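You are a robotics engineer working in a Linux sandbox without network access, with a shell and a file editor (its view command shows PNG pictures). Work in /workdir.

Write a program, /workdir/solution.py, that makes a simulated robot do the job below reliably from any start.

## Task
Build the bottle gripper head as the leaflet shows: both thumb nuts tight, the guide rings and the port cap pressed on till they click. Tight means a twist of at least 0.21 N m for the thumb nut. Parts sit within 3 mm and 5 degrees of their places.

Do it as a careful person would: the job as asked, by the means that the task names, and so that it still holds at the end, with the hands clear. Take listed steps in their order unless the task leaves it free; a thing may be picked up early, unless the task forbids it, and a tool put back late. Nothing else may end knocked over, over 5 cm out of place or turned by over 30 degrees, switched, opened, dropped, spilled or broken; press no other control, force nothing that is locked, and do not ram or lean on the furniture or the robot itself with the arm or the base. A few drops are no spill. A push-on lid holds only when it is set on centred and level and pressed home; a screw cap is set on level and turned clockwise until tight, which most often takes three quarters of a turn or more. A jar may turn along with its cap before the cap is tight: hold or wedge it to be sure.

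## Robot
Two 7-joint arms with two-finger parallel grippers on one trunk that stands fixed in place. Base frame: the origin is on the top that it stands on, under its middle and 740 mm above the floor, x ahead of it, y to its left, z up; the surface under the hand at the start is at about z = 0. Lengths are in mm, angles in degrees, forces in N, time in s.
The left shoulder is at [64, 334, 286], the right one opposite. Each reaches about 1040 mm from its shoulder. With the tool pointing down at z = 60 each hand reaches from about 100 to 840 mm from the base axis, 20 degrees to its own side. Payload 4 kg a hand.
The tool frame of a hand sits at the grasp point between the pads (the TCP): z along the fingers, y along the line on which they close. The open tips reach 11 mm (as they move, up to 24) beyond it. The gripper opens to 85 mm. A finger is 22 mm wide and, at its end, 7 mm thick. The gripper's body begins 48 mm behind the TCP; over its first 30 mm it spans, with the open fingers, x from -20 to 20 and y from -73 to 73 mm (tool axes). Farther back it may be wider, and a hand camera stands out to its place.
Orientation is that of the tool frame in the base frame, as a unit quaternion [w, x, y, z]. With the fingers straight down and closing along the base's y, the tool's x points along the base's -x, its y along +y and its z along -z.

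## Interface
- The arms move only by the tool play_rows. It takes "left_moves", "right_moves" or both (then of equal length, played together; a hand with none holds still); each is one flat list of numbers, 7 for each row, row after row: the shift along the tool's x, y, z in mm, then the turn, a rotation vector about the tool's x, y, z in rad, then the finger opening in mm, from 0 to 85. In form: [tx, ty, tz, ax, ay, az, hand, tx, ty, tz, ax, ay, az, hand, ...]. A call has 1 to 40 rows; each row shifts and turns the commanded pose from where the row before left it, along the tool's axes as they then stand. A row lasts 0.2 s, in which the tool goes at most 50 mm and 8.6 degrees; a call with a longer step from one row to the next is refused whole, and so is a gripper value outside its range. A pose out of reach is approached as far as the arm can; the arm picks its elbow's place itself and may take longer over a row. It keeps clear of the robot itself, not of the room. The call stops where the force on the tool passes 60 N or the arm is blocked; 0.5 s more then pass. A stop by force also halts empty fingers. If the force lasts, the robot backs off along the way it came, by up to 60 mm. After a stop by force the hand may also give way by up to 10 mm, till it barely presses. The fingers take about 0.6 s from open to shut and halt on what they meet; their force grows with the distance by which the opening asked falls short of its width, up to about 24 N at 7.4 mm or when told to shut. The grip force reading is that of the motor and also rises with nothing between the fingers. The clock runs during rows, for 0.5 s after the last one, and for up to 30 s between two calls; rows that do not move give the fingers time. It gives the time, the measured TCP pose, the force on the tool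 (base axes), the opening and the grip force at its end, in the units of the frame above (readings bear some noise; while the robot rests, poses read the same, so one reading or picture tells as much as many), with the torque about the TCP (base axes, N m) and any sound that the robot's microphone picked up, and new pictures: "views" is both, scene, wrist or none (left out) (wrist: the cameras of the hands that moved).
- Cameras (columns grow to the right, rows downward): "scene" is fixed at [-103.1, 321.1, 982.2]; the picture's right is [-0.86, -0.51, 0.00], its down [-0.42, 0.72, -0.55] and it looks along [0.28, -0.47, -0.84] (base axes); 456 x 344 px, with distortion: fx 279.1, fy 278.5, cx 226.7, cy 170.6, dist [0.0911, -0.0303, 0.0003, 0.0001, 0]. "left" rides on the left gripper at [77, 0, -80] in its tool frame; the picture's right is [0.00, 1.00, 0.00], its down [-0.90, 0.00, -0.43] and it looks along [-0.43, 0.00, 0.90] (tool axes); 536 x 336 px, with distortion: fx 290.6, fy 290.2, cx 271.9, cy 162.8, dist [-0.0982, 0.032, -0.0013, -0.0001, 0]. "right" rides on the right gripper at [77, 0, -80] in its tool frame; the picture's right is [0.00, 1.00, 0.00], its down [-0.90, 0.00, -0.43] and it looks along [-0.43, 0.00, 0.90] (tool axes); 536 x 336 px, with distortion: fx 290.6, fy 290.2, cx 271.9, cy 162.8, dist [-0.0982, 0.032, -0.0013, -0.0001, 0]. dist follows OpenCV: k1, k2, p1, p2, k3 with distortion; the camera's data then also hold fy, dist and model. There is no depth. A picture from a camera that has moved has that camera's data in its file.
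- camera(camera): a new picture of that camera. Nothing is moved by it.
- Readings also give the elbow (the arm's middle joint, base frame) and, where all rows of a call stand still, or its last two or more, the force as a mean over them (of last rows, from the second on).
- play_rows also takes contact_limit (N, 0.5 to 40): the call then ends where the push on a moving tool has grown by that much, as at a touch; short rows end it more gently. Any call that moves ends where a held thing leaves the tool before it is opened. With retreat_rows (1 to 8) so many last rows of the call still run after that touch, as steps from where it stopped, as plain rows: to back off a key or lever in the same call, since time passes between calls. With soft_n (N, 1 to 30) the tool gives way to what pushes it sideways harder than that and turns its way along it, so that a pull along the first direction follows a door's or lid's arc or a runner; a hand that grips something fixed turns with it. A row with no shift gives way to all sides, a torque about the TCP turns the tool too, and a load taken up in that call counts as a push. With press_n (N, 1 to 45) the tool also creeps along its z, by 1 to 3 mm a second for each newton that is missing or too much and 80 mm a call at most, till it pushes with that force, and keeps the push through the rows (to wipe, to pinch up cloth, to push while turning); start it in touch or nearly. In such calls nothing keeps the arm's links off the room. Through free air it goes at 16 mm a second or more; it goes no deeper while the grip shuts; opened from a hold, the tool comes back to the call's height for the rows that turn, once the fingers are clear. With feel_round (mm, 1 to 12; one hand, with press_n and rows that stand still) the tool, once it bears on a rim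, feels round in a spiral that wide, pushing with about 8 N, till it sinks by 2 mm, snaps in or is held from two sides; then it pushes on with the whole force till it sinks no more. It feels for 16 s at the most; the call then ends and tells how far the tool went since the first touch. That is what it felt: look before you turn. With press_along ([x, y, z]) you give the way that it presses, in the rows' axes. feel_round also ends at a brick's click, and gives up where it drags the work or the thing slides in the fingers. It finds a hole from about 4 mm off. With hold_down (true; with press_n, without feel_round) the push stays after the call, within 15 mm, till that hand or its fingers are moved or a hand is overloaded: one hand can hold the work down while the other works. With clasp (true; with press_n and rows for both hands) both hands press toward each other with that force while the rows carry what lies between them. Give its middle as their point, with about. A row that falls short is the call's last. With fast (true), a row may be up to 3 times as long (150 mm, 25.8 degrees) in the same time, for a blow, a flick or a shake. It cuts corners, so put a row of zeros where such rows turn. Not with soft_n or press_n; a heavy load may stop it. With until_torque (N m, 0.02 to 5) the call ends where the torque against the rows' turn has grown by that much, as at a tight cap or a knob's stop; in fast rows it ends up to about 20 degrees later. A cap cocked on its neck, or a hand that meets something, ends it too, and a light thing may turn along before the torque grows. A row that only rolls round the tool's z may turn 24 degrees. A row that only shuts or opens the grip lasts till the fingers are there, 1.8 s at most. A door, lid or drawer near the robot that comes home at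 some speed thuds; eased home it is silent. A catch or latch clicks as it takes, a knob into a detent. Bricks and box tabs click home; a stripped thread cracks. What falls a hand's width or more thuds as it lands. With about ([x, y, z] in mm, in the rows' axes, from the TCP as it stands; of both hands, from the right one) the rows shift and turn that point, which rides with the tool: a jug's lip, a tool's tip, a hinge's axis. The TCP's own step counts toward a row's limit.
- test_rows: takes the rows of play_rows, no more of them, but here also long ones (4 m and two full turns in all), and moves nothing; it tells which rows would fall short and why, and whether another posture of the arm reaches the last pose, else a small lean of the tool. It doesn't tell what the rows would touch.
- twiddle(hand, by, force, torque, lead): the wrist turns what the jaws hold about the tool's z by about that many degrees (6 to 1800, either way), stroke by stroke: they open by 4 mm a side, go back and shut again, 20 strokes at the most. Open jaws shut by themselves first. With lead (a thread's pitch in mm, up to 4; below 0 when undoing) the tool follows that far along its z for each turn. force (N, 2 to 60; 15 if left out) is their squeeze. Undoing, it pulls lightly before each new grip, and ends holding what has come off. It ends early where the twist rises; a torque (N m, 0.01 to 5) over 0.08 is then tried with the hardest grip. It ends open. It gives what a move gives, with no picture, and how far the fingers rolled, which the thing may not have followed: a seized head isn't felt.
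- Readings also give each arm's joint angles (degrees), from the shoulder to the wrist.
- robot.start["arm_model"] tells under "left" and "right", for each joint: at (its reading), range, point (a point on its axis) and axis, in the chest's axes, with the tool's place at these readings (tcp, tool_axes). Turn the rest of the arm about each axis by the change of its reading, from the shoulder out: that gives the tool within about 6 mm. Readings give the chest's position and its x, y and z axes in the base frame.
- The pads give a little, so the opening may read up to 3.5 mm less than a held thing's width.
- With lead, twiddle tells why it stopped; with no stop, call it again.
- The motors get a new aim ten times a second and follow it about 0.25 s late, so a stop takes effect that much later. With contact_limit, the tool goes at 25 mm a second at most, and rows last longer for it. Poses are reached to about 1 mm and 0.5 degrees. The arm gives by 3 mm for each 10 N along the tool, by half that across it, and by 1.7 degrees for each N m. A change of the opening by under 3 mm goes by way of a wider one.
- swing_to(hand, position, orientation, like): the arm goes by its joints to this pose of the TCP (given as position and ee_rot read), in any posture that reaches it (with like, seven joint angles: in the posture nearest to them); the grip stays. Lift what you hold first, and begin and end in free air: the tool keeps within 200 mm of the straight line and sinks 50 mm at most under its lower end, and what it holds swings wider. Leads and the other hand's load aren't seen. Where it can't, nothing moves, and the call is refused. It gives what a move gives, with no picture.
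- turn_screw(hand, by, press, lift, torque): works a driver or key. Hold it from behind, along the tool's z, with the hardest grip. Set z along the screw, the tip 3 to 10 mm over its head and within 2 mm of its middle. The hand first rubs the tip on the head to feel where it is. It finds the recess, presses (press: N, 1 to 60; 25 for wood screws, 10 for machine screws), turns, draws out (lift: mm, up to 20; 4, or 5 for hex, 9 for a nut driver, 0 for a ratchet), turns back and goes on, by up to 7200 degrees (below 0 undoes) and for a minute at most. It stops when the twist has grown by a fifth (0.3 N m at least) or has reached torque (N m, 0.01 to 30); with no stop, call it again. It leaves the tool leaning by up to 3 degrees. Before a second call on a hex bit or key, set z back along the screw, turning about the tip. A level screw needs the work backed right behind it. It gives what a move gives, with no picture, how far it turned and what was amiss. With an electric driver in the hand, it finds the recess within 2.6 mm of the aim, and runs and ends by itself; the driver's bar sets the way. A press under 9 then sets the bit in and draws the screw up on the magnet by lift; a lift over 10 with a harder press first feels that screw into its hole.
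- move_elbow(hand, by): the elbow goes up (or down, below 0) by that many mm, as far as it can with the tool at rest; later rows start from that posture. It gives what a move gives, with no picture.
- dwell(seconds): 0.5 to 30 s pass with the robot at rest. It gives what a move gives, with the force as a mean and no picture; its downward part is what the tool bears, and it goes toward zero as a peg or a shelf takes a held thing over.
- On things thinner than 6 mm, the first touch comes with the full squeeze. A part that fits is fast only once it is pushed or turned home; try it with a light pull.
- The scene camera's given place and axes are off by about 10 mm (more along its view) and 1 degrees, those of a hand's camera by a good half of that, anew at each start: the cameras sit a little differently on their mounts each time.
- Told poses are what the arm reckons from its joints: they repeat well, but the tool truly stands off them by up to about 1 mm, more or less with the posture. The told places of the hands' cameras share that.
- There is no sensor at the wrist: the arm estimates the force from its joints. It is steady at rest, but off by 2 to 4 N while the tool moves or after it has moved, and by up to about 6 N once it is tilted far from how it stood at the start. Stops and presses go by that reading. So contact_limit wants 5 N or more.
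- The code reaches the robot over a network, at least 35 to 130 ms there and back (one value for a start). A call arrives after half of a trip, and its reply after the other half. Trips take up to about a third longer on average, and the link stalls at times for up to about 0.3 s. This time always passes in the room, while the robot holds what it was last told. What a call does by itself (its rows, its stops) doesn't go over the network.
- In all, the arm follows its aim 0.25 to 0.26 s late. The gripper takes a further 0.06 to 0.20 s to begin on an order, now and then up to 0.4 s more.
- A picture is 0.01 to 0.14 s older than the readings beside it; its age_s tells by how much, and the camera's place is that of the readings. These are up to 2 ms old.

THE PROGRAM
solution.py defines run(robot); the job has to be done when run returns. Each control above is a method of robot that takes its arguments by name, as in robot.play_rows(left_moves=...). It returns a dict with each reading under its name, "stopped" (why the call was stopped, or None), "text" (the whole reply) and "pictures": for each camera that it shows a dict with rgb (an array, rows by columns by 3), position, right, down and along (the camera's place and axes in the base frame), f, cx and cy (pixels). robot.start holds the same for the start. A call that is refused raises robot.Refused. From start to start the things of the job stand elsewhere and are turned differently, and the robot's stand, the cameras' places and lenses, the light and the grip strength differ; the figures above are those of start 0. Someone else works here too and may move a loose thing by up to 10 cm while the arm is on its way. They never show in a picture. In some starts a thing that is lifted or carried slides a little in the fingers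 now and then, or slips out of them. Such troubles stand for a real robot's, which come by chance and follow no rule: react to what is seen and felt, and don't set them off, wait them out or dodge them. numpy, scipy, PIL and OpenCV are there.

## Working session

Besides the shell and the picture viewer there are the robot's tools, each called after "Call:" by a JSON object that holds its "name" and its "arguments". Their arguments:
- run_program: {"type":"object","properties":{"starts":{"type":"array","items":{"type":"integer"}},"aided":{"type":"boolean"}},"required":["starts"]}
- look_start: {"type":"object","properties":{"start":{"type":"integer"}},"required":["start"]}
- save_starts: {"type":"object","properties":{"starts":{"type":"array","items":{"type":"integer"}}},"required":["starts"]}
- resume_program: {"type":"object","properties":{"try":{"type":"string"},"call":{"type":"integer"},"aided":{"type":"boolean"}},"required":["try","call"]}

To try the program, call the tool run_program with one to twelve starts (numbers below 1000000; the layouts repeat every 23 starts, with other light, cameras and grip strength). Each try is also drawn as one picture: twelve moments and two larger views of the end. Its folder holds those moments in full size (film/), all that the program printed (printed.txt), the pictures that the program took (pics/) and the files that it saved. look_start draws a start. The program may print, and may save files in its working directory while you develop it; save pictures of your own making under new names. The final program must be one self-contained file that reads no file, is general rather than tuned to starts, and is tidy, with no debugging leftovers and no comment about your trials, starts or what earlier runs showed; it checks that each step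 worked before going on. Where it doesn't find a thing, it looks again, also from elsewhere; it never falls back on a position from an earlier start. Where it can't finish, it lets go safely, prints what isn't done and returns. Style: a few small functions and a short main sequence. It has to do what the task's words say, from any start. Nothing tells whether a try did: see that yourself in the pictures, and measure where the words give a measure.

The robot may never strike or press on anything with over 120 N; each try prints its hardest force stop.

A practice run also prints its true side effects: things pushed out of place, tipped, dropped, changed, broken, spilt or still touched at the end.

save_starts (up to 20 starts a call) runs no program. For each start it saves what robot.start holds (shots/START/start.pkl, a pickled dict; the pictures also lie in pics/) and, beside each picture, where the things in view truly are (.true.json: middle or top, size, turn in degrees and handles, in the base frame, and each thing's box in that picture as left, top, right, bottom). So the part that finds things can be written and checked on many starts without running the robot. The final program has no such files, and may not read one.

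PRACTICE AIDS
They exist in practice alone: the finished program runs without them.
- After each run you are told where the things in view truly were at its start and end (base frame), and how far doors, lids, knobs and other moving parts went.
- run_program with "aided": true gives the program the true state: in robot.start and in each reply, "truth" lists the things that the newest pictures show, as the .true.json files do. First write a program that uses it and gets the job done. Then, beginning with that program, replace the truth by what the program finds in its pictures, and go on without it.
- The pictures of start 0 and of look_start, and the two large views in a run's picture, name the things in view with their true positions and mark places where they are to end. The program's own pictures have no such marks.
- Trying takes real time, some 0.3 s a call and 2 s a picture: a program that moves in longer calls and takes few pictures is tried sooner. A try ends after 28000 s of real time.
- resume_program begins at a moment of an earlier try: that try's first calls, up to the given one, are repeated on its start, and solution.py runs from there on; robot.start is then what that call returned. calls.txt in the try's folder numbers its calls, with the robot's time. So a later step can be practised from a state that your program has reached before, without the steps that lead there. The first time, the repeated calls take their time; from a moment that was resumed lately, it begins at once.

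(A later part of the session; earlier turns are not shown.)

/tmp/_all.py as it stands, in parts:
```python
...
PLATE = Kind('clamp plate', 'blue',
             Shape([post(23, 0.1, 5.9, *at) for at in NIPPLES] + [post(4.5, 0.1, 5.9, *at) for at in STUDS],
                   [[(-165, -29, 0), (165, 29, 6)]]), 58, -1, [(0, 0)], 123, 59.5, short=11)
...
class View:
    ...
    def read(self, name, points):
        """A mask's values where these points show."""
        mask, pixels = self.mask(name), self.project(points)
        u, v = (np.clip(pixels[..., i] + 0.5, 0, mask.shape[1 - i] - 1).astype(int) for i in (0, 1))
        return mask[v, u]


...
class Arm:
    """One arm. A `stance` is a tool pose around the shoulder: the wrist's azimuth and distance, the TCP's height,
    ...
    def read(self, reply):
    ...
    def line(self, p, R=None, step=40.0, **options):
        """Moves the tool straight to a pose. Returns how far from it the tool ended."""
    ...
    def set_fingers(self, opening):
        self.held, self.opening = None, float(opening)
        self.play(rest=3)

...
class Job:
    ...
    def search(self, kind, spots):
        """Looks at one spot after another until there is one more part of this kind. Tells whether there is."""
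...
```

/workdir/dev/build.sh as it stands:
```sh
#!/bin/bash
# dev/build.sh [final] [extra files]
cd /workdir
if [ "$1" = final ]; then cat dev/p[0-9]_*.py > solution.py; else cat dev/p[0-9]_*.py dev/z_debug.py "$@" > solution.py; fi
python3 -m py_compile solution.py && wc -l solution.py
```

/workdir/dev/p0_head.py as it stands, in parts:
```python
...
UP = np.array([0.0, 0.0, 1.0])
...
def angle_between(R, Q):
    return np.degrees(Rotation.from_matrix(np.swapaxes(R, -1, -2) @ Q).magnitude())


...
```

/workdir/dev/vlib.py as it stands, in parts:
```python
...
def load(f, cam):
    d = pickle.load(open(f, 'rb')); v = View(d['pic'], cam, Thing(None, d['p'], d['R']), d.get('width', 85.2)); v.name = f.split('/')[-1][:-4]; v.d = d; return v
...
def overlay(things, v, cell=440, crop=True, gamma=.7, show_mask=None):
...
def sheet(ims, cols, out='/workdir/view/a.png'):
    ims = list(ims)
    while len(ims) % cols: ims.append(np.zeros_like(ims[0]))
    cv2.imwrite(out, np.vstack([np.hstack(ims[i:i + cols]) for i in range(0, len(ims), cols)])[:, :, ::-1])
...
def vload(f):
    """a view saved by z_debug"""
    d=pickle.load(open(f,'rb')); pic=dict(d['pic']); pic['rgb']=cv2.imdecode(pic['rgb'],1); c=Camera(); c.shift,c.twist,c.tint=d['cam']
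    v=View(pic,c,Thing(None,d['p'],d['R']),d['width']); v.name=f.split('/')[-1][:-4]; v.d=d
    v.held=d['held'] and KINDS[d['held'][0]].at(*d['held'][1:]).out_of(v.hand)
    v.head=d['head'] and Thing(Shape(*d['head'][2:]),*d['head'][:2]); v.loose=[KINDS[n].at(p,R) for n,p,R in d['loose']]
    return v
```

Call:
{"name": "run_program", "arguments": {"starts": [0,2,4,7,8,9,13,16,22,11], "aided": true}}

```text
start 0: the program ran to its end; ended at 343 s after 165 calls; force stops 0; side effects: none; picture: runs/021_start0/film.png
truly, at the start (base frame, mm): buffer ring middle [173.0, -122.0, 4.0], turned -61.0 degrees; gripper bell middle [343.0, 217.0, 35.0], turned 120.0 degrees; rubber liner middle [321.0, -248.0, 26.0], turned -112.0 degrees; buffer ring middle [313.0, 92.0, 4.0], turned 6.0 degrees; gripper bell middle [65.0, 225.0, 35.0], turned 95.0 degrees; rubber liner middle [291.0, -495.0, 26.0], turned -10.0 degrees; buffer ring middle [231.0, 23.0, 4.0], turned -177.0 degrees; gripper bell middle [138.0, -18.0, 35.0], turned 40.0 degrees; rubber liner middle [219.0, -454.0, 26.0], turned 164.0 degrees; clamp plate middle [396.0, -27.0, 15.0], turned -90.0 degrees; guide ring middle [267.0, -574.0, 10.0], turned 57.0 degrees; guide ring middle [334.0, -398.0, 10.0], turned 3.0 degrees; guide ring middle [28.0, -511.0, 10.0], turned 109.0 degrees; thumb nut middle [104.0, -238.0, 14.0], turned 46.0 degrees; thumb nut middle [298.0, -648.0, 14.0], turned 166.0 degrees; safety goggles middle [580.0, -750.0, 37.0], turned -75.0 degrees
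truly, at the end (base frame, mm): buffer ring middle [265.0, -283.0, 49.0], turned -59.0 degrees; gripper bell middle [265.0, -117.0, 88.0], turned 121.0 degrees; rubber liner middle [321.0, -248.0, 26.0], turned -112.0 degrees; buffer ring middle [265.0, -201.0, 49.0], turned 24.0 degrees; gripper bell middle [265.0, -283.0, 88.0], turned -155.0 degrees; rubber liner middle [291.0, -495.0, 26.0], turned -10.0 degrees; gripper bell middle [265.0, -200.0, 88.0], turned 41.0 degrees; rubber liner middle [219.0, -454.0, 26.0], turned 164.0 degrees; clamp plate middle [470.0, -21.0, 3.0], turned -88.0 degrees; guide ring middle [267.0, -574.0, 10.0], turned 57.0 degrees; guide ring middle [334.0, -398.0, 10.0], turned 3.0 degrees; guide ring middle [28.0, -511.0, 10.0], turned 109.0 degrees; thumb nut middle [104.0, -238.0, 14.0], turned 46.0 degrees; thumb nut middle [298.0, -648.0, 14.0], turned 166.0 degrees; port cap middle [310.0, -168.0, 12.0], turned 45.0 degrees; leaflet middle [599.0, -215.0, 133.0], turned -93.0 degrees
Trying again: a gripper bell is no longer where it was seen.
Trying again: the fingers did not get a clamp plate.
Trying again: the fingers did not get a clamp plate.
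Trying again: the fingers did not get a clamp plate.
Trying again: no part that is needed is in sight and within reach.
Trying again: no part that is needed is in sight and within reach.
Trying again: no part that is needed is in sight and within reach.
Trying again: no part that is needed is in sight and within reach.
Trying again: no part that is needed is in sight and within reach.
Stopped: a clamp plate could not be fitted. Not fitted: clamp plate, thumb nut, thumb nut, rubber liner, rubber liner, rubber liner, guide ring, guide ring, guide ring, port cap
sim 343 s, real 611 s, cpu 79 s, calls 165

start 2: the program ran to its end; ended at 310 s after 147 calls; force stops 0; side effects: head plate is still touched; picture: runs/021_start2/film.png
truly, at the start (base frame, mm): buffer ring middle [216.0, 30.0, 4.0], turned 50.0 degrees; gripper bell middle [42.0, -97.0, 35.0], turned -102.0 degrees; rubber liner middle [180.0, -772.0, 26.0], turned -39.0 degrees; buffer ring middle [122.0, 144.0, 4.0], turned -20.0 degrees; gripper bell middle [130.0, 53.0, 35.0], turned -70.0 degrees; rubber liner middle [197.0, -382.0, 26.0], turned -91.0 degrees; buffer ring middle [150.0, -104.0, 4.0], turned -27.0 degrees; gripper bell middle [389.0, 44.0, 35.0], turned 84.0 degrees; rubber liner middle [351.0, -672.0, 26.0], turned -35.0 degrees; clamp plate middle [350.0, -179.0, 11.0], turned -100.0 degrees; guide ring middle [136.0, -224.0, 10.0], turned 142.0 degrees; guide ring middle [15.0, -659.0, 10.0], turned -3.0 degrees; guide ring middle [119.0, -692.0, 10.0], turned 170.0 degrees; thumb nut middle [381.0, -381.0, 14.0], turned -10.0 degrees; port cap middle [428.0, -512.0, 12.0], turned -141.0 degrees; leaflet middle [538.0, -212.0, 133.0], turned -88.0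 degrees
truly, at the end (base frame, mm): gripper bell middle [265.0, -382.0, 88.0], turned 179.0 degrees; rubber liner middle [180.0, -772.0, 26.0], turned -39.0 degrees; gripper bell middle [264.0, -218.0, 88.0], turned -70.0 degrees; rubber liner middle [197.0, -382.0, 26.0], turned -91.0 degrees; gripper bell middle [265.0, -300.0, 88.0], turned 84.0 degrees; rubber liner middle [351.0, -672.0, 26.0], turned -35.0 degrees; clamp plate middle [357.0, -130.0, 84.0], turned -100.0 degrees; guide ring middle [136.0, -224.0, 10.0], turned 142.0 degrees; guide ring middle [15.0, -659.0, 10.0], turned -3.0 degrees; guide ring middle [119.0, -692.0, 10.0], turned 170.0 degrees; thumb nut middle [381.0, -381.0, 14.0], turned -10.0 degrees; thumb nut middle [118.0, -495.0, 14.0], turned -122.0 degrees; port cap middle [428.0, -512.0, 12.0], turned -141.0 degrees; leaflet middle [538.0, -212.0, 133.0], turned -88.0 degrees; dust mask middle [580.0, 220.0, 32.0], turned -96.0 degrees
Trying again: the left arm has no free way.
Trying again: the left arm has no free way.
Trying again: the left arm has no free way.
Trying again: the left arm has no free way.
Trying again: the left arm has no free way.
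Trying again: the left arm has no free way.
Trying again: the left arm has no free way.
Trying again: the left arm has no free way.
Stopped: a clamp plate could not be fitted. Not fitted: clamp plate, thumb nut, thumb nut, rubber liner, rubber liner, rubber liner, guide ring, guide ring, guide ring, port cap
sim 310 s, real 578 s, cpu 71 s, calls 147

start 4: the program ran to its end; ended at 790 s after 343 calls; force stops 1, the hardest at 60 N; side effects: none; picture: runs/021_start4/film.png
truly, at the start (base frame, mm): buffer ring middle [329.0, 718.0, 4.0], turned -7.0 degrees; gripper bell middle [68.0, 530.0, 35.0], turned 123.0 degrees; rubber liner middle [311.0, -107.0, 26.0], turned 52.0 degrees; buffer ring middle [16.0, 621.0, 4.0], turned -129.0 degrees; gripper bell middle [390.0, 517.0, 35.0], turned -100.0 degrees; rubber liner middle [434.0, -14.0, 26.0], turned 48.0 degrees; buffer ring middle [210.0, 480.0, 4.0], turned 64.0 degrees; gripper bell middle [463.0, 621.0, 35.0], turned -25.0 degrees; rubber liner middle [365.0, -314.0, 26.0], turned 41.0 degrees; clamp plate middle [352.0, 285.0, 15.0], turned -102.0 degrees; guide ring middle [429.0, -205.0, 10.0], turned 178.0 degrees; guide ring middle [185.0, -307.0, 10.0], turned 118.0 degrees; thumb nut middle [372.0, 84.0, 14.0], turned 117.0 degrees; port cap middle [236.0, -99.0, 12.0], turned 87.0 degrees; dust mask middle [580.0, 720.0, 32.0], turned -96.0 degrees; leaflet middle [592.0, 226.0, 133.0], turned -93.0 degrees
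truly, at the end (base frame, mm): gripper bell middle [265.0, 118.0, 88.0], turned 3.0 degrees; gripper bell middle [265.0, 200.0, 88.0], turned -100.0 degrees; gripper bell middle [265.0, 283.0, 88.0], turned -25.0 degrees; clamp plate middle [265.0, 200.0, 62.0], turned 90.0 degrees; guide ring middle [429.0, -205.0, 10.0], turned 178.0 degrees; guide ring middle [150.0, 83.0, 10.0], turned 134.0 degrees; guide ring middle [185.0, -307.0, 10.0], turned 118.0 degrees; thumb nut middle [265.0, 347.0, 79.0], turned 129.0 degrees; thumb nut middle [135.0, 209.0, 14.0], turned 166.0 degrees; leaflet middle [592.0, 226.0, 133.0], turned -93.0 degrees
Trying again: the fingers did not get a clamp plate.
Stopped: a thumb nut does not get tight. Not fitted: thumb nut, thumb nut, rubber liner, rubber liner, rubber liner, guide ring, guide ring, guide ring, port cap
sim 790 s, real 1205 s, cpu 50 s, calls 343

start 7: the program ran to its end; ended at 676 s after 286 calls; force stops 0; side effects: none; picture: runs/021_start7/film.png
truly, at the start (base frame, mm): buffer ring middle [569.0, 132.0, 4.0], turned 122.0 degrees; gripper bell middle [294.0, 138.0, 35.0], turned -6.0 degrees; rubber liner middle [412.0, 150.0, 26.0], turned -58.0 degrees; buffer ring middle [722.0, 16.0, 4.0], turned 44.0 degrees; gripper bell middle [608.0, 274.0, 35.0], turned -87.0 degrees; rubber liner middle [222.0, 191.0, 26.0], turned 96.0 degrees; buffer ring middle [883.0, 22.0, 4.0], turned -140.0 degrees; gripper bell middle [757.0, 99.0, 35.0], turned 96.0 degrees; rubber liner middle [-95.0, -55.0, 26.0], turned 59.0 degrees; clamp plate middle [443.0, -102.0, 15.0], turned 179.0 degrees; guide ring middle [190.0, 83.0, 10.0], turned 13.0 degrees; guide ring middle [306.0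, 268.0, 10.0], turned 18.0 degrees; guide ring middle [123.0, 255.0, 10.0], turned -180.0 degrees; thumb nut middle [406.0, -10.0, 14.0], turned -1.0 degrees; thumb nut middle [178.0, -135.0, 14.0], turned 123.0 degrees; port cap middle [97.0, -129.0, 12.0], turned 4.0 degrees
truly, at the end (base frame, mm): gripper bell middle [400.0, 35.0, 88.0], turned -7.0 degrees; rubber liner middle [412.0, 150.0, 26.0], turned -58.0 degrees; gripper bell middle [483.0, 34.0, 88.0], turned -117.0 degrees; rubber liner middle [222.0, 191.0, 26.0], turned 96.0 degrees; gripper bell middle [318.0, 35.0, 88.0], turned 85.0 degrees; rubber liner middle [-95.0, -55.0, 26.0], turned 59.0 degrees; clamp plate middle [401.0, 35.0, 62.0], turned 180.0 degrees; guide ring middle [190.0, 83.0, 10.0], turned 13.0 degrees; guide ring middle [306.0, 268.0, 10.0], turned 18.0 degrees; guide ring middle [123.0, 255.0, 10.0], turned -180.0 degrees; thumb nut middle [547.0, 35.0, 79.0], turned 94.0 degrees; port cap middle [97.0, -129.0, 12.0], turned 4.0 degrees; leaflet middle [468.0, -296.0, 133.0], turned 179.0 degrees
Trying again: the fingers did not get a buffer ring.
Stopped: a thumb nut does not get tight. Not fitted: thumb nut, thumb nut, rubber liner, rubber liner, rubber liner, guide ring, guide ring, guide ring, port cap
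sim 676 s, real 1096 s, cpu 51 s, calls 286

start 8: the program ran to its end; ended at 161 s after 78 calls; force stops 0; side effects: none; picture: runs/021_start8/film.png
truly, at the start (base frame, mm): gripper bell middle [272.0, -273.0, 35.0], turned -72.0 degrees; rubber liner middle [594.0, 135.0, 26.0], turned -46.0 degrees; buffer ring middle [115.0, -62.0, 4.0], turned 66.0 degrees; rubber liner middle [872.0, 53.0, 26.0], turned -174.0 degrees; buffer ring middle [82.0, 42.0, 4.0], turned 13.0 degrees; gripper bell middle [-119.0, 11.0, 35.0], turned 94.0 degrees; rubber liner middle [662.0, 13.0, 26.0], turned -61.0 degrees; clamp plate middle [255.0, 85.0, 17.0], turned -9.0 degrees; guide ring middle [441.0, -284.0, 10.0], turned -144.0 degrees; guide ring middle [731.0, 110.0, 10.0], turned -82.0 degrees; guide ring middle [824.0, -24.0, 10.0], turned 115.0 degrees; thumb nut middle [678.0, -134.0, 14.0], turned 166.0 degrees; thumb nut middle [381.0, -188.0, 14.0], turned 99.0 degrees; port cap middle [718.0, -42.0, 12.0], turned 165.0 degrees; leaflet middle [344.0, 290.0, 133.0], turned 0.0 degrees
truly, at the end (base frame, mm): buffer ring middle [211.0, 90.0, 4.0], turned 45.0 degrees; gripper bell middle [272.0, -273.0, 35.0], turned -72.0 degrees; rubber liner middle [594.0, 135.0, 26.0], turned -46.0 degrees; buffer ring middle [400.0, -35.0, 49.0], turned 17.0 degrees; gripper bell middle [-124.0, -169.0, 35.0], turned -144.0 degrees; rubber liner middle [872.0, 53.0, 26.0], turned -174.0 degrees; buffer ring middle [318.0, -36.0, 49.0], turned -16.0 degrees; gripper bell middle [-119.0, 11.0, 35.0], turned 94.0 degrees; rubber liner middle [662.0, 13.0, 26.0], turned -61.0 degrees; clamp plate middle [479.0, -360.0, 3.0], turned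 0.0 degrees; guide ring middle [441.0, -284.0, 10.0], turned -144.0 degrees; guide ring middle [731.0, 110.0, 10.0], turned -82.0 degrees; guide ring middle [824.0, -24.0, 10.0], turned 115.0 degrees; thumb nut middle [678.0, -134.0, 14.0], turned 166.0 degrees; thumb nut middle [381.0, -188.0, 14.0], turned 99.0 degrees; port cap middle [718.0, -42.0, 12.0], turned 165.0 degrees
rn 'hpr' + str(_hpr(x))
                                                                           ~~~~^^^
  File "solution.py", line 1119, in _hpr
    h, p, r = Rotation.from_matrix(R * [-1, 1, -1]).as_euler('ZYX', degrees=True); return np.array([h, -p, r])
              ~~~~~~~~~~~~~~~~~~~~^^^^^^^^^^^^^^^^^
  File "scipy/spatial/transform/_rotation.pyx", line 1143, in scipy.spatial.transform._rotation.Rotation.from_matrix
ValueError: Non-positive determinant (left-handed or null coordinate frame) in rotation matrix 0: [[-254.1   85.8  -14.7]
 [-372.6   66.8  -15.2]
 [-135.6  104.8  -14.3]].

sim 161 s, real 344 s, cpu 39 s, calls 78

start 9: the program ran to its end; ended at 1077 s after 456 calls; force stops 0; side effects: none; picture: runs/021_start9/film.png
truly, at the start (base frame, mm): buffer ring middle [155.0, 134.0, 4.0], turned 0.0 degrees; gripper bell middle [355.0, 654.0, 35.0], turned -23.0 degrees; rubber liner middle [379.0, -50.0, 26.0], turned 30.0 degrees; gripper bell middle [113.0, 686.0, 35.0], turned -3.0 degrees; rubber liner middle [304.0, -157.0, 26.0], turned -5.0 degrees; buffer ring middle [272.0, 475.0, 4.0], turned -115.0 degrees; gripper bell middle [167.0, 455.0, 35.0], turned 67.0 degrees; rubber liner middle [425.0, -256.0, 26.0], turned 43.0 degrees; clamp plate middle [374.0, 347.0, 17.0], turned -90.0 degrees; guide ring middle [200.0, 245.0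, 10.0], turned 114.0 degrees; guide ring middle [44.0, -144.0, 10.0], turned 36.0 degrees; thumb nut middle [441.0, 58.0, 14.0], turned 151.0 degrees; thumb nut middle [269.0, -59.0, 14.0], turned -152.0 degrees; port cap middle [312.0, 192.0, 12.0], turned 160.0 degrees; leaflet middle [585.0, 189.0, 133.0], turned -92.0 degrees; dust mask middle [580.0, 720.0, 32.0], turned -96.0 degrees
truly, at the end (base frame, mm): gripper bell middle [265.0, 200.0, 88.0], turned -33.0 degrees; rubber liner middle [379.0, -50.0, 26.0], turned 30.0 degrees; gripper bell middle [265.0, 282.0, 88.0], turned -54.0 degrees; rubber liner middle [304.0, -157.0, 26.0], turned -5.0 degrees; gripper bell middle [264.0, 117.0, 88.0], turned -28.0 degrees; rubber liner middle [425.0, -256.0, 26.0], turned 43.0 degrees; clamp plate middle [264.0, 199.0, 62.0], turned -90.0 degrees; guide ring middle [200.0, 245.0, 10.0], turned 114.0 degrees; guide ring middle [44.0, -144.0, 10.0], turned 36.0 degrees; thumb nut middle [265.0, 347.0, 79.0], turned -174.0 degrees; thumb nut middle [265.0, 53.0, 79.0], turned -145.0 degrees; port cap middle [312.0, 192.0, 12.0], turned 160.0 degrees; leaflet middle [585.0, 189.0, 133.0], turned -92.0 degrees
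Trying again: the fingers did not get a buffer ring.
Trying again: the fingers did not get a thumb nut.
Stopped: a thumb nut does not get tight. Not fitted: thumb nut, rubber liner, rubber liner, rubber liner, guide ring, guide ring, guide ring, port cap
sim 1077 s, real 1650 s, cpu 47 s, calls 456

start 13: the program ran to its end; ended at 1072 s after 450 calls; force stops 0; side effects: none; picture: runs/021_start13/film.png
truly, at the start (base frame, mm): buffer ring middle [-1.0, 159.0, 4.0], turned -135.0 degrees; gripper bell middle [166.0, 392.0, 35.0], turned 14.0 degrees; rubber liner middle [487.0, -130.0, 26.0], turned 74.0 degrees; buffer ring middle [360.0, 468.0, 4.0], turned 122.0 degrees; gripper bell middle [166.0, 497.0, 35.0], turned 0.0 degrees; buffer ring middle [456.0, 399.0, 4.0], turned 165.0 degrees; gripper bell middle [480.0, 501.0, 35.0], turned 97.0 degrees; rubber liner middle [195.0, -313.0, 26.0], turned 164.0 degrees; clamp plate middle [352.0, 245.0, 12.0], turned -103.0 degrees; guide ring middle [399.0, -13.0, 10.0], turned -160.0 degrees; guide ring middle [336.0, -322.0, 10.0], turned 16.0 degrees; guide ring middle [282.0, -121.0, 10.0], turned 35.0 degrees; thumb nut middle [250.0, 305.0, 14.0], turned 172.0 degrees; thumb nut middle [206.0, 60.0, 14.0], turned -2.0 degrees; port cap middle [376.0, -166.0, 12.0], turned -129.0 degrees; dust mask middle [580.0, 620.0, 32.0], turned -96.0 degrees
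truly, at the end (base frame, mm): gripper bell middle [265.0, 18.0, 88.0], turned -25.0 degrees; rubber liner middle [265.0, 99.0, 97.0], turned 73.0 degrees; gripper bell middle [265.0, 182.0, 88.0], turned -80.0 degrees; rubber liner middle [265.0, 18.0, 97.0], turned -124.0 degrees; gripper bell middle [265.0, 100.0, 88.0], turned 97.0 degrees; rubber liner middle [264.0, 182.0, 97.0], turned 163.0 degrees; clamp plate middle [265.0, 101.0, 62.0], turned 90.0 degrees; guide ring middle [265.0, 100.0, 125.0], turned -160.0 degrees; guide ring middle [265.0, 18.0, 125.0], turned 16.0 degrees; guide ring middle [265.0, 182.0, 125.0], turned 35.0 degrees; thumb nut middle [265.0, -47.0, 79.0], turned -16.0 degrees; port cap middle [203.0, 100.0, 47.0], turned -70.0 degrees
sim 1072 s, real 1664 s, cpu 75 s, calls 450

start 16: the program ran to its end; ended at 296 s after 138 calls; force stops 0; side effects: head plate is still touched; picture: runs/021_start16/film.png
truly, at the start (base frame, mm): buffer ring middle [505.0, -29.0, 4.0], turned -125.0 degrees; gripper bell middle [411.0, 85.0, 35.0], turned -178.0 degrees; rubber liner middle [333.0, -646.0, 26.0], turned 127.0 degrees; buffer ring middle [165.0, -37.0, 4.0], turned -165.0 degrees; gripper bell middle [277.0, 34.0, 35.0], turned -94.0 degrees; rubber liner middle [217.0, -759.0, 26.0], turned -24.0 degrees; gripper bell middle [188.0, 210.0, 35.0], turned -130.0 degrees; rubber liner middle [490.0, -668.0, 26.0], turned -172.0 degrees; clamp plate middle [385.0, -166.0, 17.0], turned -88.0 degrees; guide ring middle [64.0, -434.0, 10.0], turned 83.0 degrees; guide ring middle [321.0, -514.0, 10.0], turned -150.0 degrees; guide ring middle [100.0, -701.0, 10.0], turned 79.0 degrees; thumb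 nut middle [167.0, -687.0, 14.0], turned -75.0 degrees; port cap middle [405.0, -597.0, 12.0], turned 108.0 degrees; leaflet middle [560.0, -321.0, 133.0], turned -97.0 degrees; dust mask middle [580.0, 220.0, 32.0], turned -96.0 degrees
truly, at the end (base frame, mm): gripper bell middle [264.0, -300.0, 88.0], turned -178.0 degrees; rubber liner middle [333.0, -646.0, 26.0], turned 127.0 degrees; gripper bell middle [265.0, -217.0, 88.0], turned -83.0 degrees; rubber liner middle [217.0, -759.0, 26.0], turned -24.0 degrees; gripper bell middle [265.0, -382.0, 88.0], turned -170.0 degrees; rubber liner middle [490.0, -668.0, 26.0], turned -172.0 degrees; clamp plate middle [384.0, -165.0, 86.0], turned -88.0 degrees; guide ring middle [64.0, -434.0, 10.0], turned 83.0 degrees; guide ring middle [321.0, -514.0, 10.0], turned -150.0 degrees; guide ring middle [100.0, -701.0, 10.0], turned 79.0 degrees; thumb nut middle [127.0, -247.0, 14.0], turned -31.0 degrees; thumb nut middle [167.0, -687.0, 14.0], turned -75.0 degrees; port cap middle [405.0, -597.0, 12.0], turned 108.0 degrees; leaflet middle [560.0, -321.0, 133.0], turned -97.0 degrees; dust mask middle [580.0, 220.0, 32.0], turned -96.0 degrees
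Trying again: the left arm has no free way.
Trying again: the left arm has no free way.
Trying again: the left arm has no free way.
Trying again: the left arm has no free way.
Trying again: the left arm has no free way.
Trying again: the left arm has no free way.
Trying again: the left arm has no free way.
Trying again: the left arm has no free way.
Stopped: a clamp plate could not be fitted. Not fitted: clamp plate, thumb nut, thumb nut, rubber liner, rubber liner, rubber liner, guide ring, guide ring, guide ring, port cap
sim 296 s, real 558 s, cpu 65 s, calls 138

start 22: the program ran to its end; ended at 183 s after 81 calls; force stops 0; side effects: none; picture: runs/021_start22/film.png
truly, at the start (base frame, mm): buffer ring middle [314.0, 387.0, 4.0], turned -7.0 degrees; gripper bell middle [58.0, -110.0, 35.0], turned 6.0 degrees; rubber liner middle [120.0, -527.0, 26.0], turned 151.0 degrees; buffer ring middle [284.0, 75.0, 4.0], turned -103.0 degrees; gripper bell middle [107.0, 221.0, 35.0], turned -80.0 degrees; buffer ring middle [182.0, 352.0, 4.0], turned -156.0 degrees; gripper bell middle [64.0, 96.0, 35.0], turned -75.0 degrees; rubber liner middle [-13.0, -169.0, 26.0], turned -115.0 degrees; clamp plate middle [292.0, 53.0, 17.0], turned -92.0 degrees; guide ring middle [-65.0, -356.0, 10.0], turned -114.0 degrees; guide ring middle [342.0, -412.0, 10.0], turned -164.0 degrees; guide ring middle [266.0, -519.0, 10.0], turned 81.0 degrees; thumb nut middle [303.0, -306.0, 14.0], turned -87.0 degrees; thumb nut middle [224.0, -306.0, 14.0], turned -133.0 degrees; port cap middle [252.0, -153.0, 12.0], turned -3.0 degrees; leaflet middle [485.0, -48.0, 133.0], turned -84.0 degrees
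truly, at the end (base frame, mm): buffer ring middle [165.0, -99.0, 49.0], turned -77.0 degrees; gripper bell middle [58.0, -110.0, 35.0], turned 6.0 degrees; buffer ring middle [284.0, 75.0, 4.0], turned -103.0 degrees; gripper bell middle [107.0, 221.0, 35.0], turned -80.0 degrees; buffer ring middle [165.0, -18.0, 49.0], turned -75.0 degrees; gripper bell middle [64.0, 96.0, 35.0], turned -75.0 degrees; rubber liner middle [-13.0, -169.0, 26.0], turned -115.0 degrees; clamp plate middle [320.0, 320.0, 3.0], turned 180.0 degrees; guide ring middle [-65.0, -356.0, 10.0], turned -114.0 degrees; guide ring middle [342.0, -412.0, 10.0], turned -164.0 degrees; guide ring middle [266.0, -519.0, 10.0], turned 81.0 degrees; thumb nut middle [303.0, -306.0, 14.0], turned -87.0 degrees; thumb nut middle [224.0, -306.0, 14.0], turned -133.0 degrees; port cap middle [252.0, -153.0, 12.0], turned -3.0 degrees; dust mask middle [480.0, 420.0, 32.0], turned -96.0 degrees; leaflet middle [485.0, -48.0, 133.0], turned -84.0 degrees
solution.py:918: RuntimeWarning: invalid value encountered in multiply
  onward = self.costs(choices, goal, rise) if goal else 0 * taking
rn 'hpr' + str(_hpr(x))
                                                                           ~~~~^^^
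  File "solution.py", line 1119, in _hpr
    h, p, r = Rotation.from_matrix(R * [-1, 1, -1]).as_euler('ZYX', degrees=True); return np.array([h, -p, r])
              ~~~~~~~~~~~~~~~~~~~~^^^^^^^^^^^^^^^^^
  File "scipy/spatial/transform/_rotation.pyx", line 1143, in scipy.spatial.transform._rotation.Rotation.from_matrix
ValueError: Non-positive determinant (left-handed or null coordinate frame) in rotation matrix 0: [[-291.3   53.2  -14.6]
 [-287.6  -66.8  -15.4]
 [-295.   173.1  -13.7]].

sim 183 s, real 359 s, cpu 40 s, calls 81

start 11: the program ran to its end; ended at 347 s after 171 calls; force stops 0; side effects: none; picture: runs/021_start11/film.png
truly, at the start (base frame, mm): buffer ring middle [121.0, 186.0, 4.0], turned -5.0 degrees; rubber liner middle [132.0, 14.0, 26.0], turned -140.0 degrees; gripper bell middle [298.0, 414.0, 35.0], turned 19.0 degrees; rubber liner middle [322.0, -524.0, 26.0], turned 75.0 degrees; buffer ring middle [287.0, 327.0, 4.0], turned 148.0 degrees; gripper bell middle [156.0, 293.0, 35.0], turned -151.0 degrees; rubber liner middle [389.0, -421.0, 26.0], turned -34.0 degrees; clamp plate middle [308.0, 20.0, 12.0], turned -97.0 degrees; guide ring middle [320.0, -236.0, 10.0], turned -155.0 degrees; guide ring middle [67.0, -125.0, 10.0], turned 83.0 degrees; guide ring middle [145.0, -528.0, 10.0], turned 91.0 degrees; thumb nut middle [225.0, -336.0, 14.0], turned 141.0 degrees; thumb nut middle [404.0, -282.0, 14.0], turned 89.0 degrees; port cap middle [173.0, -302.0, 12.0], turned 149.0 degrees; leaflet middle [524.0, -15.0, 133.0], turned -88.0 degrees; safety goggles middle [530.0, -600.0, 37.0], turned -75.0 degrees
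truly, at the end (base frame, mm): buffer ring middle [215.0, -50.0, 49.0], turned 95.0 degrees; gripper bell middle [215.0, 33.0, 88.0], turned 42.0 degrees; rubber liner middle [132.0, 14.0, 26.0], turned -140.0 degrees; buffer ring middle [215.0, -133.0, 49.0], turned -88.0 degrees; gripper bell middle [215.0, -50.0, 88.0], turned -21.0 degrees; rubber liner middle [322.0, -524.0, 26.0], turned 75.0 degrees; buffer ring middle [214.0, 33.0, 49.0], turned 137.0 degrees; gripper bell middle [215.0, -133.0, 88.0], turned -91.0 degrees; rubber liner middle [389.0, -421.0, 26.0], turned -34.0 degrees; clamp plate middle [291.0, 21.0, 3.0], turned -101.0 degrees; guide ring middle [320.0, -236.0, 10.0], turned -155.0 degrees; guide ring middle [67.0, -125.0, 10.0], turned 83.0 degrees; guide ring middle [145.0, -528.0, 10.0], turned 91.0 degrees; thumb nut middle [225.0, -336.0, 14.0], turned 141.0 degrees; thumb nut middle [404.0, -282.0, 14.0], turned 89.0 degrees; port cap middle [173.0, -302.0, 12.0], turned 149.0 degrees
Trying again: a gripper bell slipped out of the fingers.
Trying again: the fingers did not get a clamp plate.
Trying again: a clamp plate is no longer where it was seen.
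Trying again: the fingers did not get a clamp plate.
Trying again: the fingers did not get a clamp plate.
Trying again: no part that is needed is in sight and within reach.
Trying again: no part that is needed is in sight and within reach.
Trying again: no part that is needed is in sight and within reach.
Trying again: no part that is needed is in sight and within reach.
Stopped: a clamp plate could not be fitted. Not fitted: clamp plate, thumb nut, thumb nut, rubber liner, rubber liner, rubber liner, guide ring, guide ring, guide ring, port cap
sim 347 s, real 614 s, cpu 81 s, calls 171
```

```bash
cd /workdir && cat > dev/tw.py <<'E'
import re,sys
for d in sys.argv[1:]:
    L=open(d+'/log.txt').read().split('\n'); on=False; print(d,end='')
    for i,l in enumerate(L):
        if 'TIGHTEN' in l: on=True; print('\n '+l[:50],end=' ')
        if 'MOUNT' in l: on=False
        if on and 'play_' in l and i+1<len(L) and ' w 2' in l and ' w 2' in L[i-1] and 'play_' in L[i+1]:
            t=[float(re.search(r'Tz (\S+)',x).group(1)) for x in (l,L[i+1])]
            print('%.2f%s'%(t[0]-t[1],'*' if 'STOP' in l else ''),end=' ')
    print()
E
python3 dev/tw.py runs/021_start{4,7,9,13}; grep -n "STOP" runs/021_start4/log.txt | tail -3 | cut -c1-330;  tail -12 runs/021_start4/log.txt | cut -c1-200; tail -9 runs/021_start7/log.txt | cut -c1-200
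```

```text
runs/021_start4
  351.8 TIGHTEN ([-147.     0.    65.5]) -0.02 -0.02 0.01 -0.01 -0.04 -0.06 -0.04 0.01 0.10 -0.01 -0.03 -0.03 0.05 -0.07 -0.01 0.01 0.00 -0.08 -0.02 0.06 -0.06 -0.05 -0.07 -0.12 -0.01 0.02 0.03 0.21 0.09 0.15 -0.04 0.03 0.02 0.17 
runs/021_start7
  307.6 TIGHTEN ([-147.     0.    65.5]) 0.04 0.01 -0.06 0.04 0.02 -0.06 0.01 0.01 -0.01 0.10 0.35 0.18 0.05 0.03 0.01 -0.15 0.12 0.01 0.01 -0.07 0.03 -0.02 0.06 
runs/021_start9
  318.4 TIGHTEN ([-147.     0.    65.5]) 0.09 0.16 -0.04 0.08 0.07 -0.09 -0.10 0.06 0.15 -0.11 0.18 0.11 -0.20 -0.06 0.01 0.15 0.15 0.24 0.19 0.04 0.12 0.09 0.12 0.20 -0.11 0.17 0.26 0.32 
  712.6 TIGHTEN ([147.    0.   65.5]) 0.12 0.07 0.11 0.04 0.08 0.01 0.06 -0.04 -0.05 -0.08 0.20 0.10 0.06 0.15 -0.10 -0.15 -0.19 -0.14 -0.27 -0.07 -0.01 -0.14 0.01 
runs/021_start13
  337.4 TIGHTEN ([-147.     0.    65.5]) -0.13 -0.05 -0.15 -0.01 -0.03 -0.06 0.04 0.05 0.21 0.17 0.18 -0.22 0.10 0.17 -0.18 -0.18 0.39 0.33 0.25 
  681.4 TIGHTEN ([147.    0.   65.5]) 0.23 0.05 0.02 -0.06 0.05 0.01 0.04 0.07 -0.05 0.17 0.51 0.35 
181: 270.8    #134 l play_ 3  [362.1 324.1  38.8] [-102.3   -2.5   -0.4] w 14.0 F [-0.7 -0.6  2.2] Tz 0.02 j3 11 STOP stops so far: 1, the hardest at 60 N | stopped in row 1 (left hand): the force on the tool passed its limit at 60 N (the readings are from after the stop); the commanded pose is now the measured one
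208: 313.7    #152 l play_ 15 {'contact_limit': 8} [264.7 157.4  90.3] [89.6  7.1  0.3] w 58.0 F [-1.9 -0.2 -2.1] Tz 0.17 j3 -11 STOP stops so far: 1, the hardest at 60 N
231: 349.1    #168 r play_ 3 {'contact_limit': 8} [265.5 347.6 112.4] [-109.6   -7.5   -0.2] w 28.1 F [-1.5 -1.   0. ] Tz 0.27 j3 -42 STOP stops so far: 1, the hardest at 60 N
 765.8    #334 r play_ 3  [264.1 348.  105.5] [-39.6  -7.4   0.2] w 27.4 F [ 1.   0.6 -2.5] Tz 0.08 j3 -46  stops so far: 1, the hardest at 60 N
 770.2    #335 r play_ 19  [265.1 347.4 104.5] [-175.8   -7.1   -0.1] w 28.1 F [ 0.4 -1.5 -0.9] Tz 0.25 j3 -20  stops so far: 1, the hardest at 60 N
 771.6    #336 r play_ 3  [265.1 347.4 104.4] [-175.9   -7.1   -0.1] w 40.0 F [-0.2 -1.2 -1.6] Tz 0.23 j3 -20  stops so far: 1, the hardest at 60 N
 776.0    #337 r play_ 19  [264.1 347.9 105. ] [-40.2  -7.3   0.2] w 40.0 F [ 0.4  1.8 -1.6] Tz 0.15 j3 -46  stops so far: 1, the hardest at 60 N
 776.9    #338 r play_ 1 {'contact_limit': 8} [264.  348.1 105.2] [-39.7  -6.8  -0.1] w 40.0 F [ 1.   0.2 -1.1] Tz 0.12 j3 -46  stops so far: 1, the hardest at 60 N
 778.4    #339 r play_ 3  [264.1 348.1 105.1] [-39.6  -6.8  -0.1] w 27.4 F [ 0.7 -0.2 -1.8] Tz 0.24 j3 -46  stops so far: 1, the hardest at 60 N
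 782.9    #340 r play_ 19  [265.8 347.5 104.6] [-175.9   -6.8    0.2] w 28.1 F [ 0.  -4.1 -1.1] Tz 0.15 j3 -21  stops so far: 1, the hardest at 60 N
 784.2    #341 r play_ 3  [265.2 348.3 104.7] [-175.9   -6.8    0.2] w 40.0 F [ 0.1  0.7 -1.5] Tz -0.02 j3 -21  stops so far: 1, the hardest at 60 N
 788.6    #342 r play_ 19  [264.7 347.7 104.7] [-39.9  -7.2   0.2] w 40.0 F [-0.4 -0.5 -1.9] Tz 0.1 j3 -46  stops so far: 1, the hardest at 60 N
 789.9    #343 r play_ 3  [264.1 347.6 175.5] [-39.9  -6.9   0.2] w 40.0 F [-0.5  0.  -0.2] Tz 0.12 j3 -46  stops so far: 1, the hardest at 60 N
 789.9 TROUBLE in tighten a thumb nut does not get tight
 789.9 TROUBLE in mount a thumb nut does not get tight
 659.5    #280 l play_ 27  [547.5  34.8 104. ] [-103.9   -0.     0.3] w 40.9 F [-0.4 -0.2 -0.6] Tz 0.17 j3 21  
 660.2    #281 l play_ 1 {'contact_limit': 8} [547.4  34.7 103.9] [-104.     0.3   -0.2] w 40.9 F [ 0.6  0.5 -0.8] Tz 0.14 j3 21  
 661.7    #282 l play_ 3  [547.1  34.8 103.7] [-103.8    0.4   -0.3] w 27.2 F [-2.5 -0.8  0.5] Tz 0.25 j3 21  
 667.7    #283 l play_ 27  [547.2  35.4 103.2] [56.1 -0.1  0.2] w 27.5 F [-1.8  2.1 -0.5] Tz 0.12 j3 -29  
 669.0    #284 l play_ 3  [547.3  34.6 103. ] [56.1 -0.1  0.2] w 40.0 F [-0.4  0.9 -0.2] Tz 0.06 j3 -29  
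 675.0    #285 l play_ 27  [548.7  34.9 103.4] [-104.1   -0.1    0.4] w 40.0 F [ 0.9 -1.  -0.1] Tz -0.08 j3 21  
 676.1    #286 l play_ 3  [548.4  35.3 174.3] [-104.2   -0.1    0.4] w 40.0 F [ 0.8 -1.3 -0.7] Tz -0.08 j3 23  
 676.1 TROUBLE in tighten a thumb nut does not get tight
 676.1 TROUBLE in mount a thumb nut does not get tight
```

```bash
cd /workdir && grep -n "" runs/021_start7/calls.txt | sed -n '281,283p'; cat > /tmp/x1.py <<'E'

def run(robot):
    np.set_printoptions(precision=2, suppress=True, linewidth=220)
    arm = Arm(robot, 'left'); arm.opening = 40.
    p0, R0 = arm.hand.p.copy(), arm.hand.R.copy()
    def go(steps, **kw):
        rows = []
        for s in steps: rows += [0, 0, 0, 0, 0, float(np.radians(s)), arm.opening]
        d = robot.play_rows(left_moves=rows, **kw); arm.read(d); return d
    for dz in (0, 40):
        for name, steps, kw in (('8x3', [8]*3, {}), ('20x2', [20]*2, {}), ('3x6', [3]*6, {}), ('1x10', [1]*10, {}),
                                ('u.2 1x20', [1]*20, dict(until_torque=0.2)), ('u.2 3x10', [3]*10, dict(until_torque=0.2)), ('u.25 2x15', [2]*15, dict(until_torque=0.25)),
                                ('u.25 ramp', [0.2, .2, .4, .4, .6, 1, 1, 2, 2, 3, 3, 4, 4, 4], dict(until_torque=0.25))):
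            out = []
            for i in range(5):
                arm.line(p0 + dz * UP, R0); arm.set_fingers(0); a = arm.twist
                d = go(steps, **kw); b = arm.twist
                turned = angle_between(R0, arm.hand.R)
                go([0]); c = arm.twist
                arm.set_fingers(40); e = arm.twist
                out.append('%.2f/%.2f/%.2f%s' % (a - e, b - e, c - e, '*%.0f' % turned if d['stopped'] else ''))
            print(dz, name, ' '.join(out))
E
dev/build.sh /tmp/x1.py
```

```text
281:281 660.2 s play_rows
282:282 661.7 s play_rows
283:283 667.7 s play_rows
1207 solution.py
```

Call:
{"name": "resume_program", "arguments": {"try": "021_start7", "call": 281, "aided": true}}

```text
start 7: the program ran to its end; ended at 1216 s after 400 calls; force stops 0; side effects: none; picture: runs/022_start7/film.png
truly, at the start (base frame, mm): buffer ring middle [569.0, 132.0, 4.0], turned 122.0 degrees; gripper bell middle [294.0, 138.0, 35.0], turned -6.0 degrees; rubber liner middle [412.0, 150.0, 26.0], turned -58.0 degrees; buffer ring middle [722.0, 16.0, 4.0], turned 44.0 degrees; gripper bell middle [608.0, 274.0, 35.0], turned -87.0 degrees; rubber liner middle [222.0, 191.0, 26.0], turned 96.0 degrees; buffer ring middle [883.0, 22.0, 4.0], turned -140.0 degrees; gripper bell middle [757.0, 99.0, 35.0], turned 96.0 degrees; rubber liner middle [-95.0, -55.0, 26.0], turned 59.0 degrees; clamp plate middle [443.0, -102.0, 15.0], turned 179.0 degrees; guide ring middle [190.0, 83.0, 10.0], turned 13.0 degrees; guide ring middle [306.0, 268.0, 10.0], turned 18.0 degrees; guide ring middle [123.0, 255.0, 10.0], turned -180.0 degrees; thumb nut middle [406.0, -10.0, 14.0], turned -1.0 degrees; thumb nut middle [178.0, -135.0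, 14.0], turned 123.0 degrees; port cap middle [97.0, -129.0, 12.0], turned 4.0 degrees
truly, at the end (base frame, mm): buffer ring middle [400.0, 34.0, 49.0], turned 121.0 degrees; gripper bell middle [400.0, 35.0, 88.0], turned -7.0 degrees; rubber liner middle [412.0, 150.0, 26.0], turned -58.0 degrees; buffer ring middle [482.0, 35.0, 49.0], turned 12.0 degrees; gripper bell middle [483.0, 34.0, 88.0], turned -117.0 degrees; rubber liner middle [222.0, 191.0, 26.0], turned 96.0 degrees; gripper bell middle [318.0, 35.0, 88.0], turned 85.0 degrees; rubber liner middle [-95.0, -55.0, 26.0], turned 59.0 degrees; clamp plate middle [401.0, 35.0, 62.0], turned 180.0 degrees; guide ring middle [190.0, 83.0, 10.0], turned 13.0 degrees; guide ring middle [306.0, 268.0, 10.0], turned 18.0 degrees; guide ring middle [123.0, 255.0, 10.0], turned -180.0 degrees; thumb nut middle [547.0, 35.0, 79.0], turned 91.0 degrees; port cap middle [97.0, -129.0, 12.0], turned 4.0 degrees; leaflet middle [468.0, -296.0, 133.0], turned 179.0 degrees
0 8x3 0.11/-0.03/-0.02 -0.08/-0.06/-0.14 0.07/0.01/-0.01 0.06/0.15/0.14 0.25/-0.03/-0.13
0 20x2 0.11/0.19/0.08 0.06/0.36/0.31 0.07/0.21/0.07 0.09/0.38/0.38 0.25/0.22/0.13
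0 3x6 -0.07/0.15/0.10 0.00/0.15/0.10 0.07/0.08/0.02 -0.16/0.19/0.07 0.04/0.09/0.03
0 1x10 -0.09/0.28/0.23 -0.03/0.17/0.15 0.04/0.30/0.13 0.08/0.31/0.22 0.05/0.28/0.26
0 u.2 1x20 0.04/0.19/0.08*1 0.23/-0.10/-0.10*0 -0.04/-0.19/-0.18*0 -0.09/-0.10/0.11*0 0.01/-0.16/0.08*1
0 u.2 3x10 0.00/-0.12/-0.09*1 -0.03/-0.14/0.07*0 0.07/0.17/0.26*0 -0.09/-0.05/-0.07*1 0.00/-0.02/-0.03*1
0 u.25 2x15 0.36/-0.02/0.12*0 0.12/-0.08/-0.01*1 -0.10/0.21/0.23 -0.07/0.11/0.17*1 0.11/0.06/0.09*1
0 u.25 ramp -0.08/-0.01/0.12*2 0.10/0.12/-0.10*0 -0.02/-0.04/-0.01*2 -0.03/-0.07/-0.05*1 -0.05/0.10/0.17*1
40 8x3 -0.06/0.02/0.00 -0.13/0.02/0.02 -0.09/-0.04/0.01 0.05/-0.01/-0.01 0.09/0.06/0.07
40 20x2 -0.12/-0.04/-0.01 0.09/-0.04/-0.01 -0.04/0.01/-0.02 -0.13/0.03/0.00 0.25/0.03/0.01
40 3x6 -0.06/0.04/0.00 -0.11/0.03/0.05 0.03/0.01/0.00 0.11/-0.01/-0.03 0.00/-0.02/-0.01
40 1x10 0.11/0.04/0.03 -0.16/-0.01/0.00 -0.13/-0.01/-0.01 0.32/0.03/0.01 -0.06/0.00/0.01
40 u.2 1x20 0.06/-0.04/-0.02 0.05/-0.05/-0.02 0.09/-0.04/-0.06 -0.10/0.02/0.01 0.00/-0.04/-0.05
40 u.2 3x10 0.09/0.02/0.00 -0.04/-0.02/-0.02 -0.05/-0.01/0.03 -0.06/-0.05/-0.01 -0.08/0.01/0.02
40 u.25 2x15 -0.13/-0.05/-0.04 -0.06/0.01/0.00 0.09/-0.01/0.00 -0.04/-0.02/0.00 0.17/0.01/0.01
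40 u.25 ramp 0.19/-0.05/-0.01 0.05/0.01/0.01 0.12/0.00/0.00 0.18/-0.02/-0.01 0.10/-0.04/0.00
```

```bash
cd /workdir && cat > dev/lg.sh <<'E'
#!/bin/bash
# lg.sh run 'from-pattern' lines
grep -m1 -A$3 "$2" runs/$1/log.txt | sed 's/stops so far: [0-9]*, the hardest at [0-9]* N//; s/{.contact_limit.: \([0-9]*\)}/cl\1/; s/play_ //; s/  */ /g; s/ Tz [-0-9.]*//; s/the commanded pose is now the measured one//; s/ \[0\. 0\. 0\.\]//g' | cut -c1-${4:-190}
E
chmod +x dev/lg.sh; dev/lg.sh 021_start0 "MOUNT (clamp" 32; python3 - <<'E'
import json
T=json.load(open('dev/truth.json'))
for k in ('0','4','11'): print([t for t in T[k] if 'plate' in t['name']])
E
```

```text
 276.4 MOUNT (clamp plate, [ 0. 0. 59.5])
 276.4 plan -> (<clamp plate [396.7 -27. 11.7] [90.2 1.8 11.6]>, left, <clamp plate [ 0. 0. 18.8] [180. 0. 180.]>, <clamp plate [480. 200. 2.2] [135. 0. 0.]>) cpu 3.9
 276.4 PICK (<clamp plate [396.7 -27. 11.7] [90.2 1.8 11.6]>, left, <clamp plate [ 0. 0. 18.8] [180. 0. 180.]>)
 284.7 #136 l 19 [396.2 -27.3 100.2] [90.3 -1.9 0.2] w 85.3 F [-1.3 1.3 1.1] j3 -33 
 284.7 picture v031 #137 pick
 284.7 fit in confirm <clamp plate [396.7 -27. 11.7] [90.2 1.8 11.6]> moved [ 0.1 1.5 -0.1] [0.2 0.2 0. ] share 0.95
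 286.7 #138 l 3 [396.1 -27.3 99.9] [90.3 -1.9 0.1] w 68.1 F [-0.8 1.8 0.1] j3 -33 
 288.6 #139 l 1 cl10 [395.7 -25.4 65.3] [90.3 -1.9 0.1] w 68.1 F [-0.5 0.8 3.3] j3 -31 
 290.7 #140 l 1 cl8 [394.7 -26.9 31.4] [90.3 -1.9 0.1] w 68.1 F [ 0. -0.6 2.9] j3 -29 
 292.7 #141 l 3 [394.8 -26.3 31.3] [90.3 -2.1 0. ] w 7.5 F [-1.1 0.5 2.3] j3 -29 
 294.5 #142 l 3 [394.9 -27.2 31. ] [90. -2. 0.1] w 68.1 F [-1.1 0.4 1.3] j3 -29 
 295.7 #143 l 3 [395.2 -24.9 101. ] [90.5 -2.2 -0.1] w 68.1 F [ 0.5 -0.1 2.8] j3 -33 
 295.7 TROUBLE in pick the fingers did not get a clamp plate
 295.7 SEARCH (clamp plate, ([395.2 -27. 11.9], [395.2 -27. 11.9], [395.2 -27. 11.9]))
 298.4 #144 l 10 [428. -55.5 230.2] [139.8 5.3 -0.2] w 85.3 F [-1.9 0. 2.7] j3 -23 
 298.4 picture v032 #145 search
 298.4 search -> True cpu 1.5
 298.4 plan -> (<clamp plate [420.5 -27.2 8.5] [94.2 0.4 14.8]>, left, <clamp plate [ 3.5 0. 19.7] [180. -7. 180.]>, <clamp plate [520. 200. 2.2] [135. 0. 0.]>) cpu 4.1
 298.4 PICK (<clamp plate [420.5 -27.2 8.5] [94.2 0.4 14.8]>, left, <clamp plate [ 3.5 0. 19.7] [180. -7. 180.]>)
 306.5 #146 l 9 [420.6 -27. 98.4] [94.1 6.2 0. ] w 85.3 F [0.6 0.3 1.9] j3 -30 
 306.5 picture v033 #147 pick
 306.5 fit in confirm <clamp plate [420.5 -27.2 8.5] [94.2 0.4 14.8]> moved [ 0.1 0.6 -0.2] [0. 0. 0.1] share 0.95
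 308.3 #148 l 3 [420.5 -26.6 98. ] [94.2 6.2 0. ] w 68.1 F [0.4 0.5 2.1] j3 -30 
 310.3 #149 l 1 cl10 [419.4 -26.1 63.6] [94.1 6.7 0.2] w 68.1 F [0.1 0.3 2.6] j3 -29 
 312.3 #150 l 1 cl8 [419.8 -26.2 28.2] [94.3 7. -0.2] w 68.1 F [ 0.1 -0.7 1.9] j3 -27 
 314.2 #151 l 3 [419.9 -25.9 28.1] [94.3 6.9 -0.2] w 7.3 F [-0.1 0.4 1.5] j3 -27 
 315.8 #152 l 3 [420.4 -25.9 29. ] [94.2 6.5 -0.2] w 68.4 F [-0.5 1.7 0.5] j3 -27 
 317.0 #153 l 3 [419.5 -26.1 98.4] [94.6 6.6 -0.2] w 68.9 F [0. 1.4 1.6] j3 -30 
 317.0 TROUBLE in pick the fingers did not get a clamp plate
 317.0 SEARCH (clamp plate, ([419.8 -27.2 8.5], [419.8 -27.2 8.5], [419.8 -27.2 8.5]))
 319.2 #154 l 8 [398.9 -64.7 230.5] [59.7 5.2 0.2] w 85.3 F [ 0. -0.2 3.6] j3 -42 
 319.2 picture v034 #155 search
 319.2 search -> True cpu 1.4
[{'name': 'clamp plate', 'centre': [396.0, -27.0, 15.0], 'size': [330.0, 58.0, 6.0], 'yaw': -90.0, 'tilt': 13, 'foot_top_z': [0.0, 30.0]}]
[{'name': 'clamp plate', 'centre': [352.0, 285.0, 15.0], 'size': [330.0, 58.0, 6.0], 'yaw': -102.0, 'tilt': 11, 'foot_top_z': [0.0, 29.0]}]
[{'name': 'clamp plate', 'centre': [308.0, 20.0, 12.0], 'size': [330.0, 58.0, 6.0], 'yaw': -97.0, 'tilt': 19, 'foot_top_z': [0.0, 25.0]}]
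```

```bash
cd /workdir && cat > /tmp/a.py <<'E'
exec(open('dev/vlib.py').read())
import re
ims=[]
for r in ('021_start0','021_start4','021_start11'):
    L=open(f'runs/{r}/log.txt').read(); names=re.findall(r'picture (v\d+)',L[L.index('MOUNT (clamp'):])[:3]
    for n in names:
        v=vload(f'runs/{r}/{n}.pkl'); b=[p for p in v.loose if p.kind is PLATE]
        ims.append(overlay(b or [v.head],v,crop=False,cell=536))
sheet(ims,3)
E
python3 /tmp/a.py
```

```text
(no output)
```

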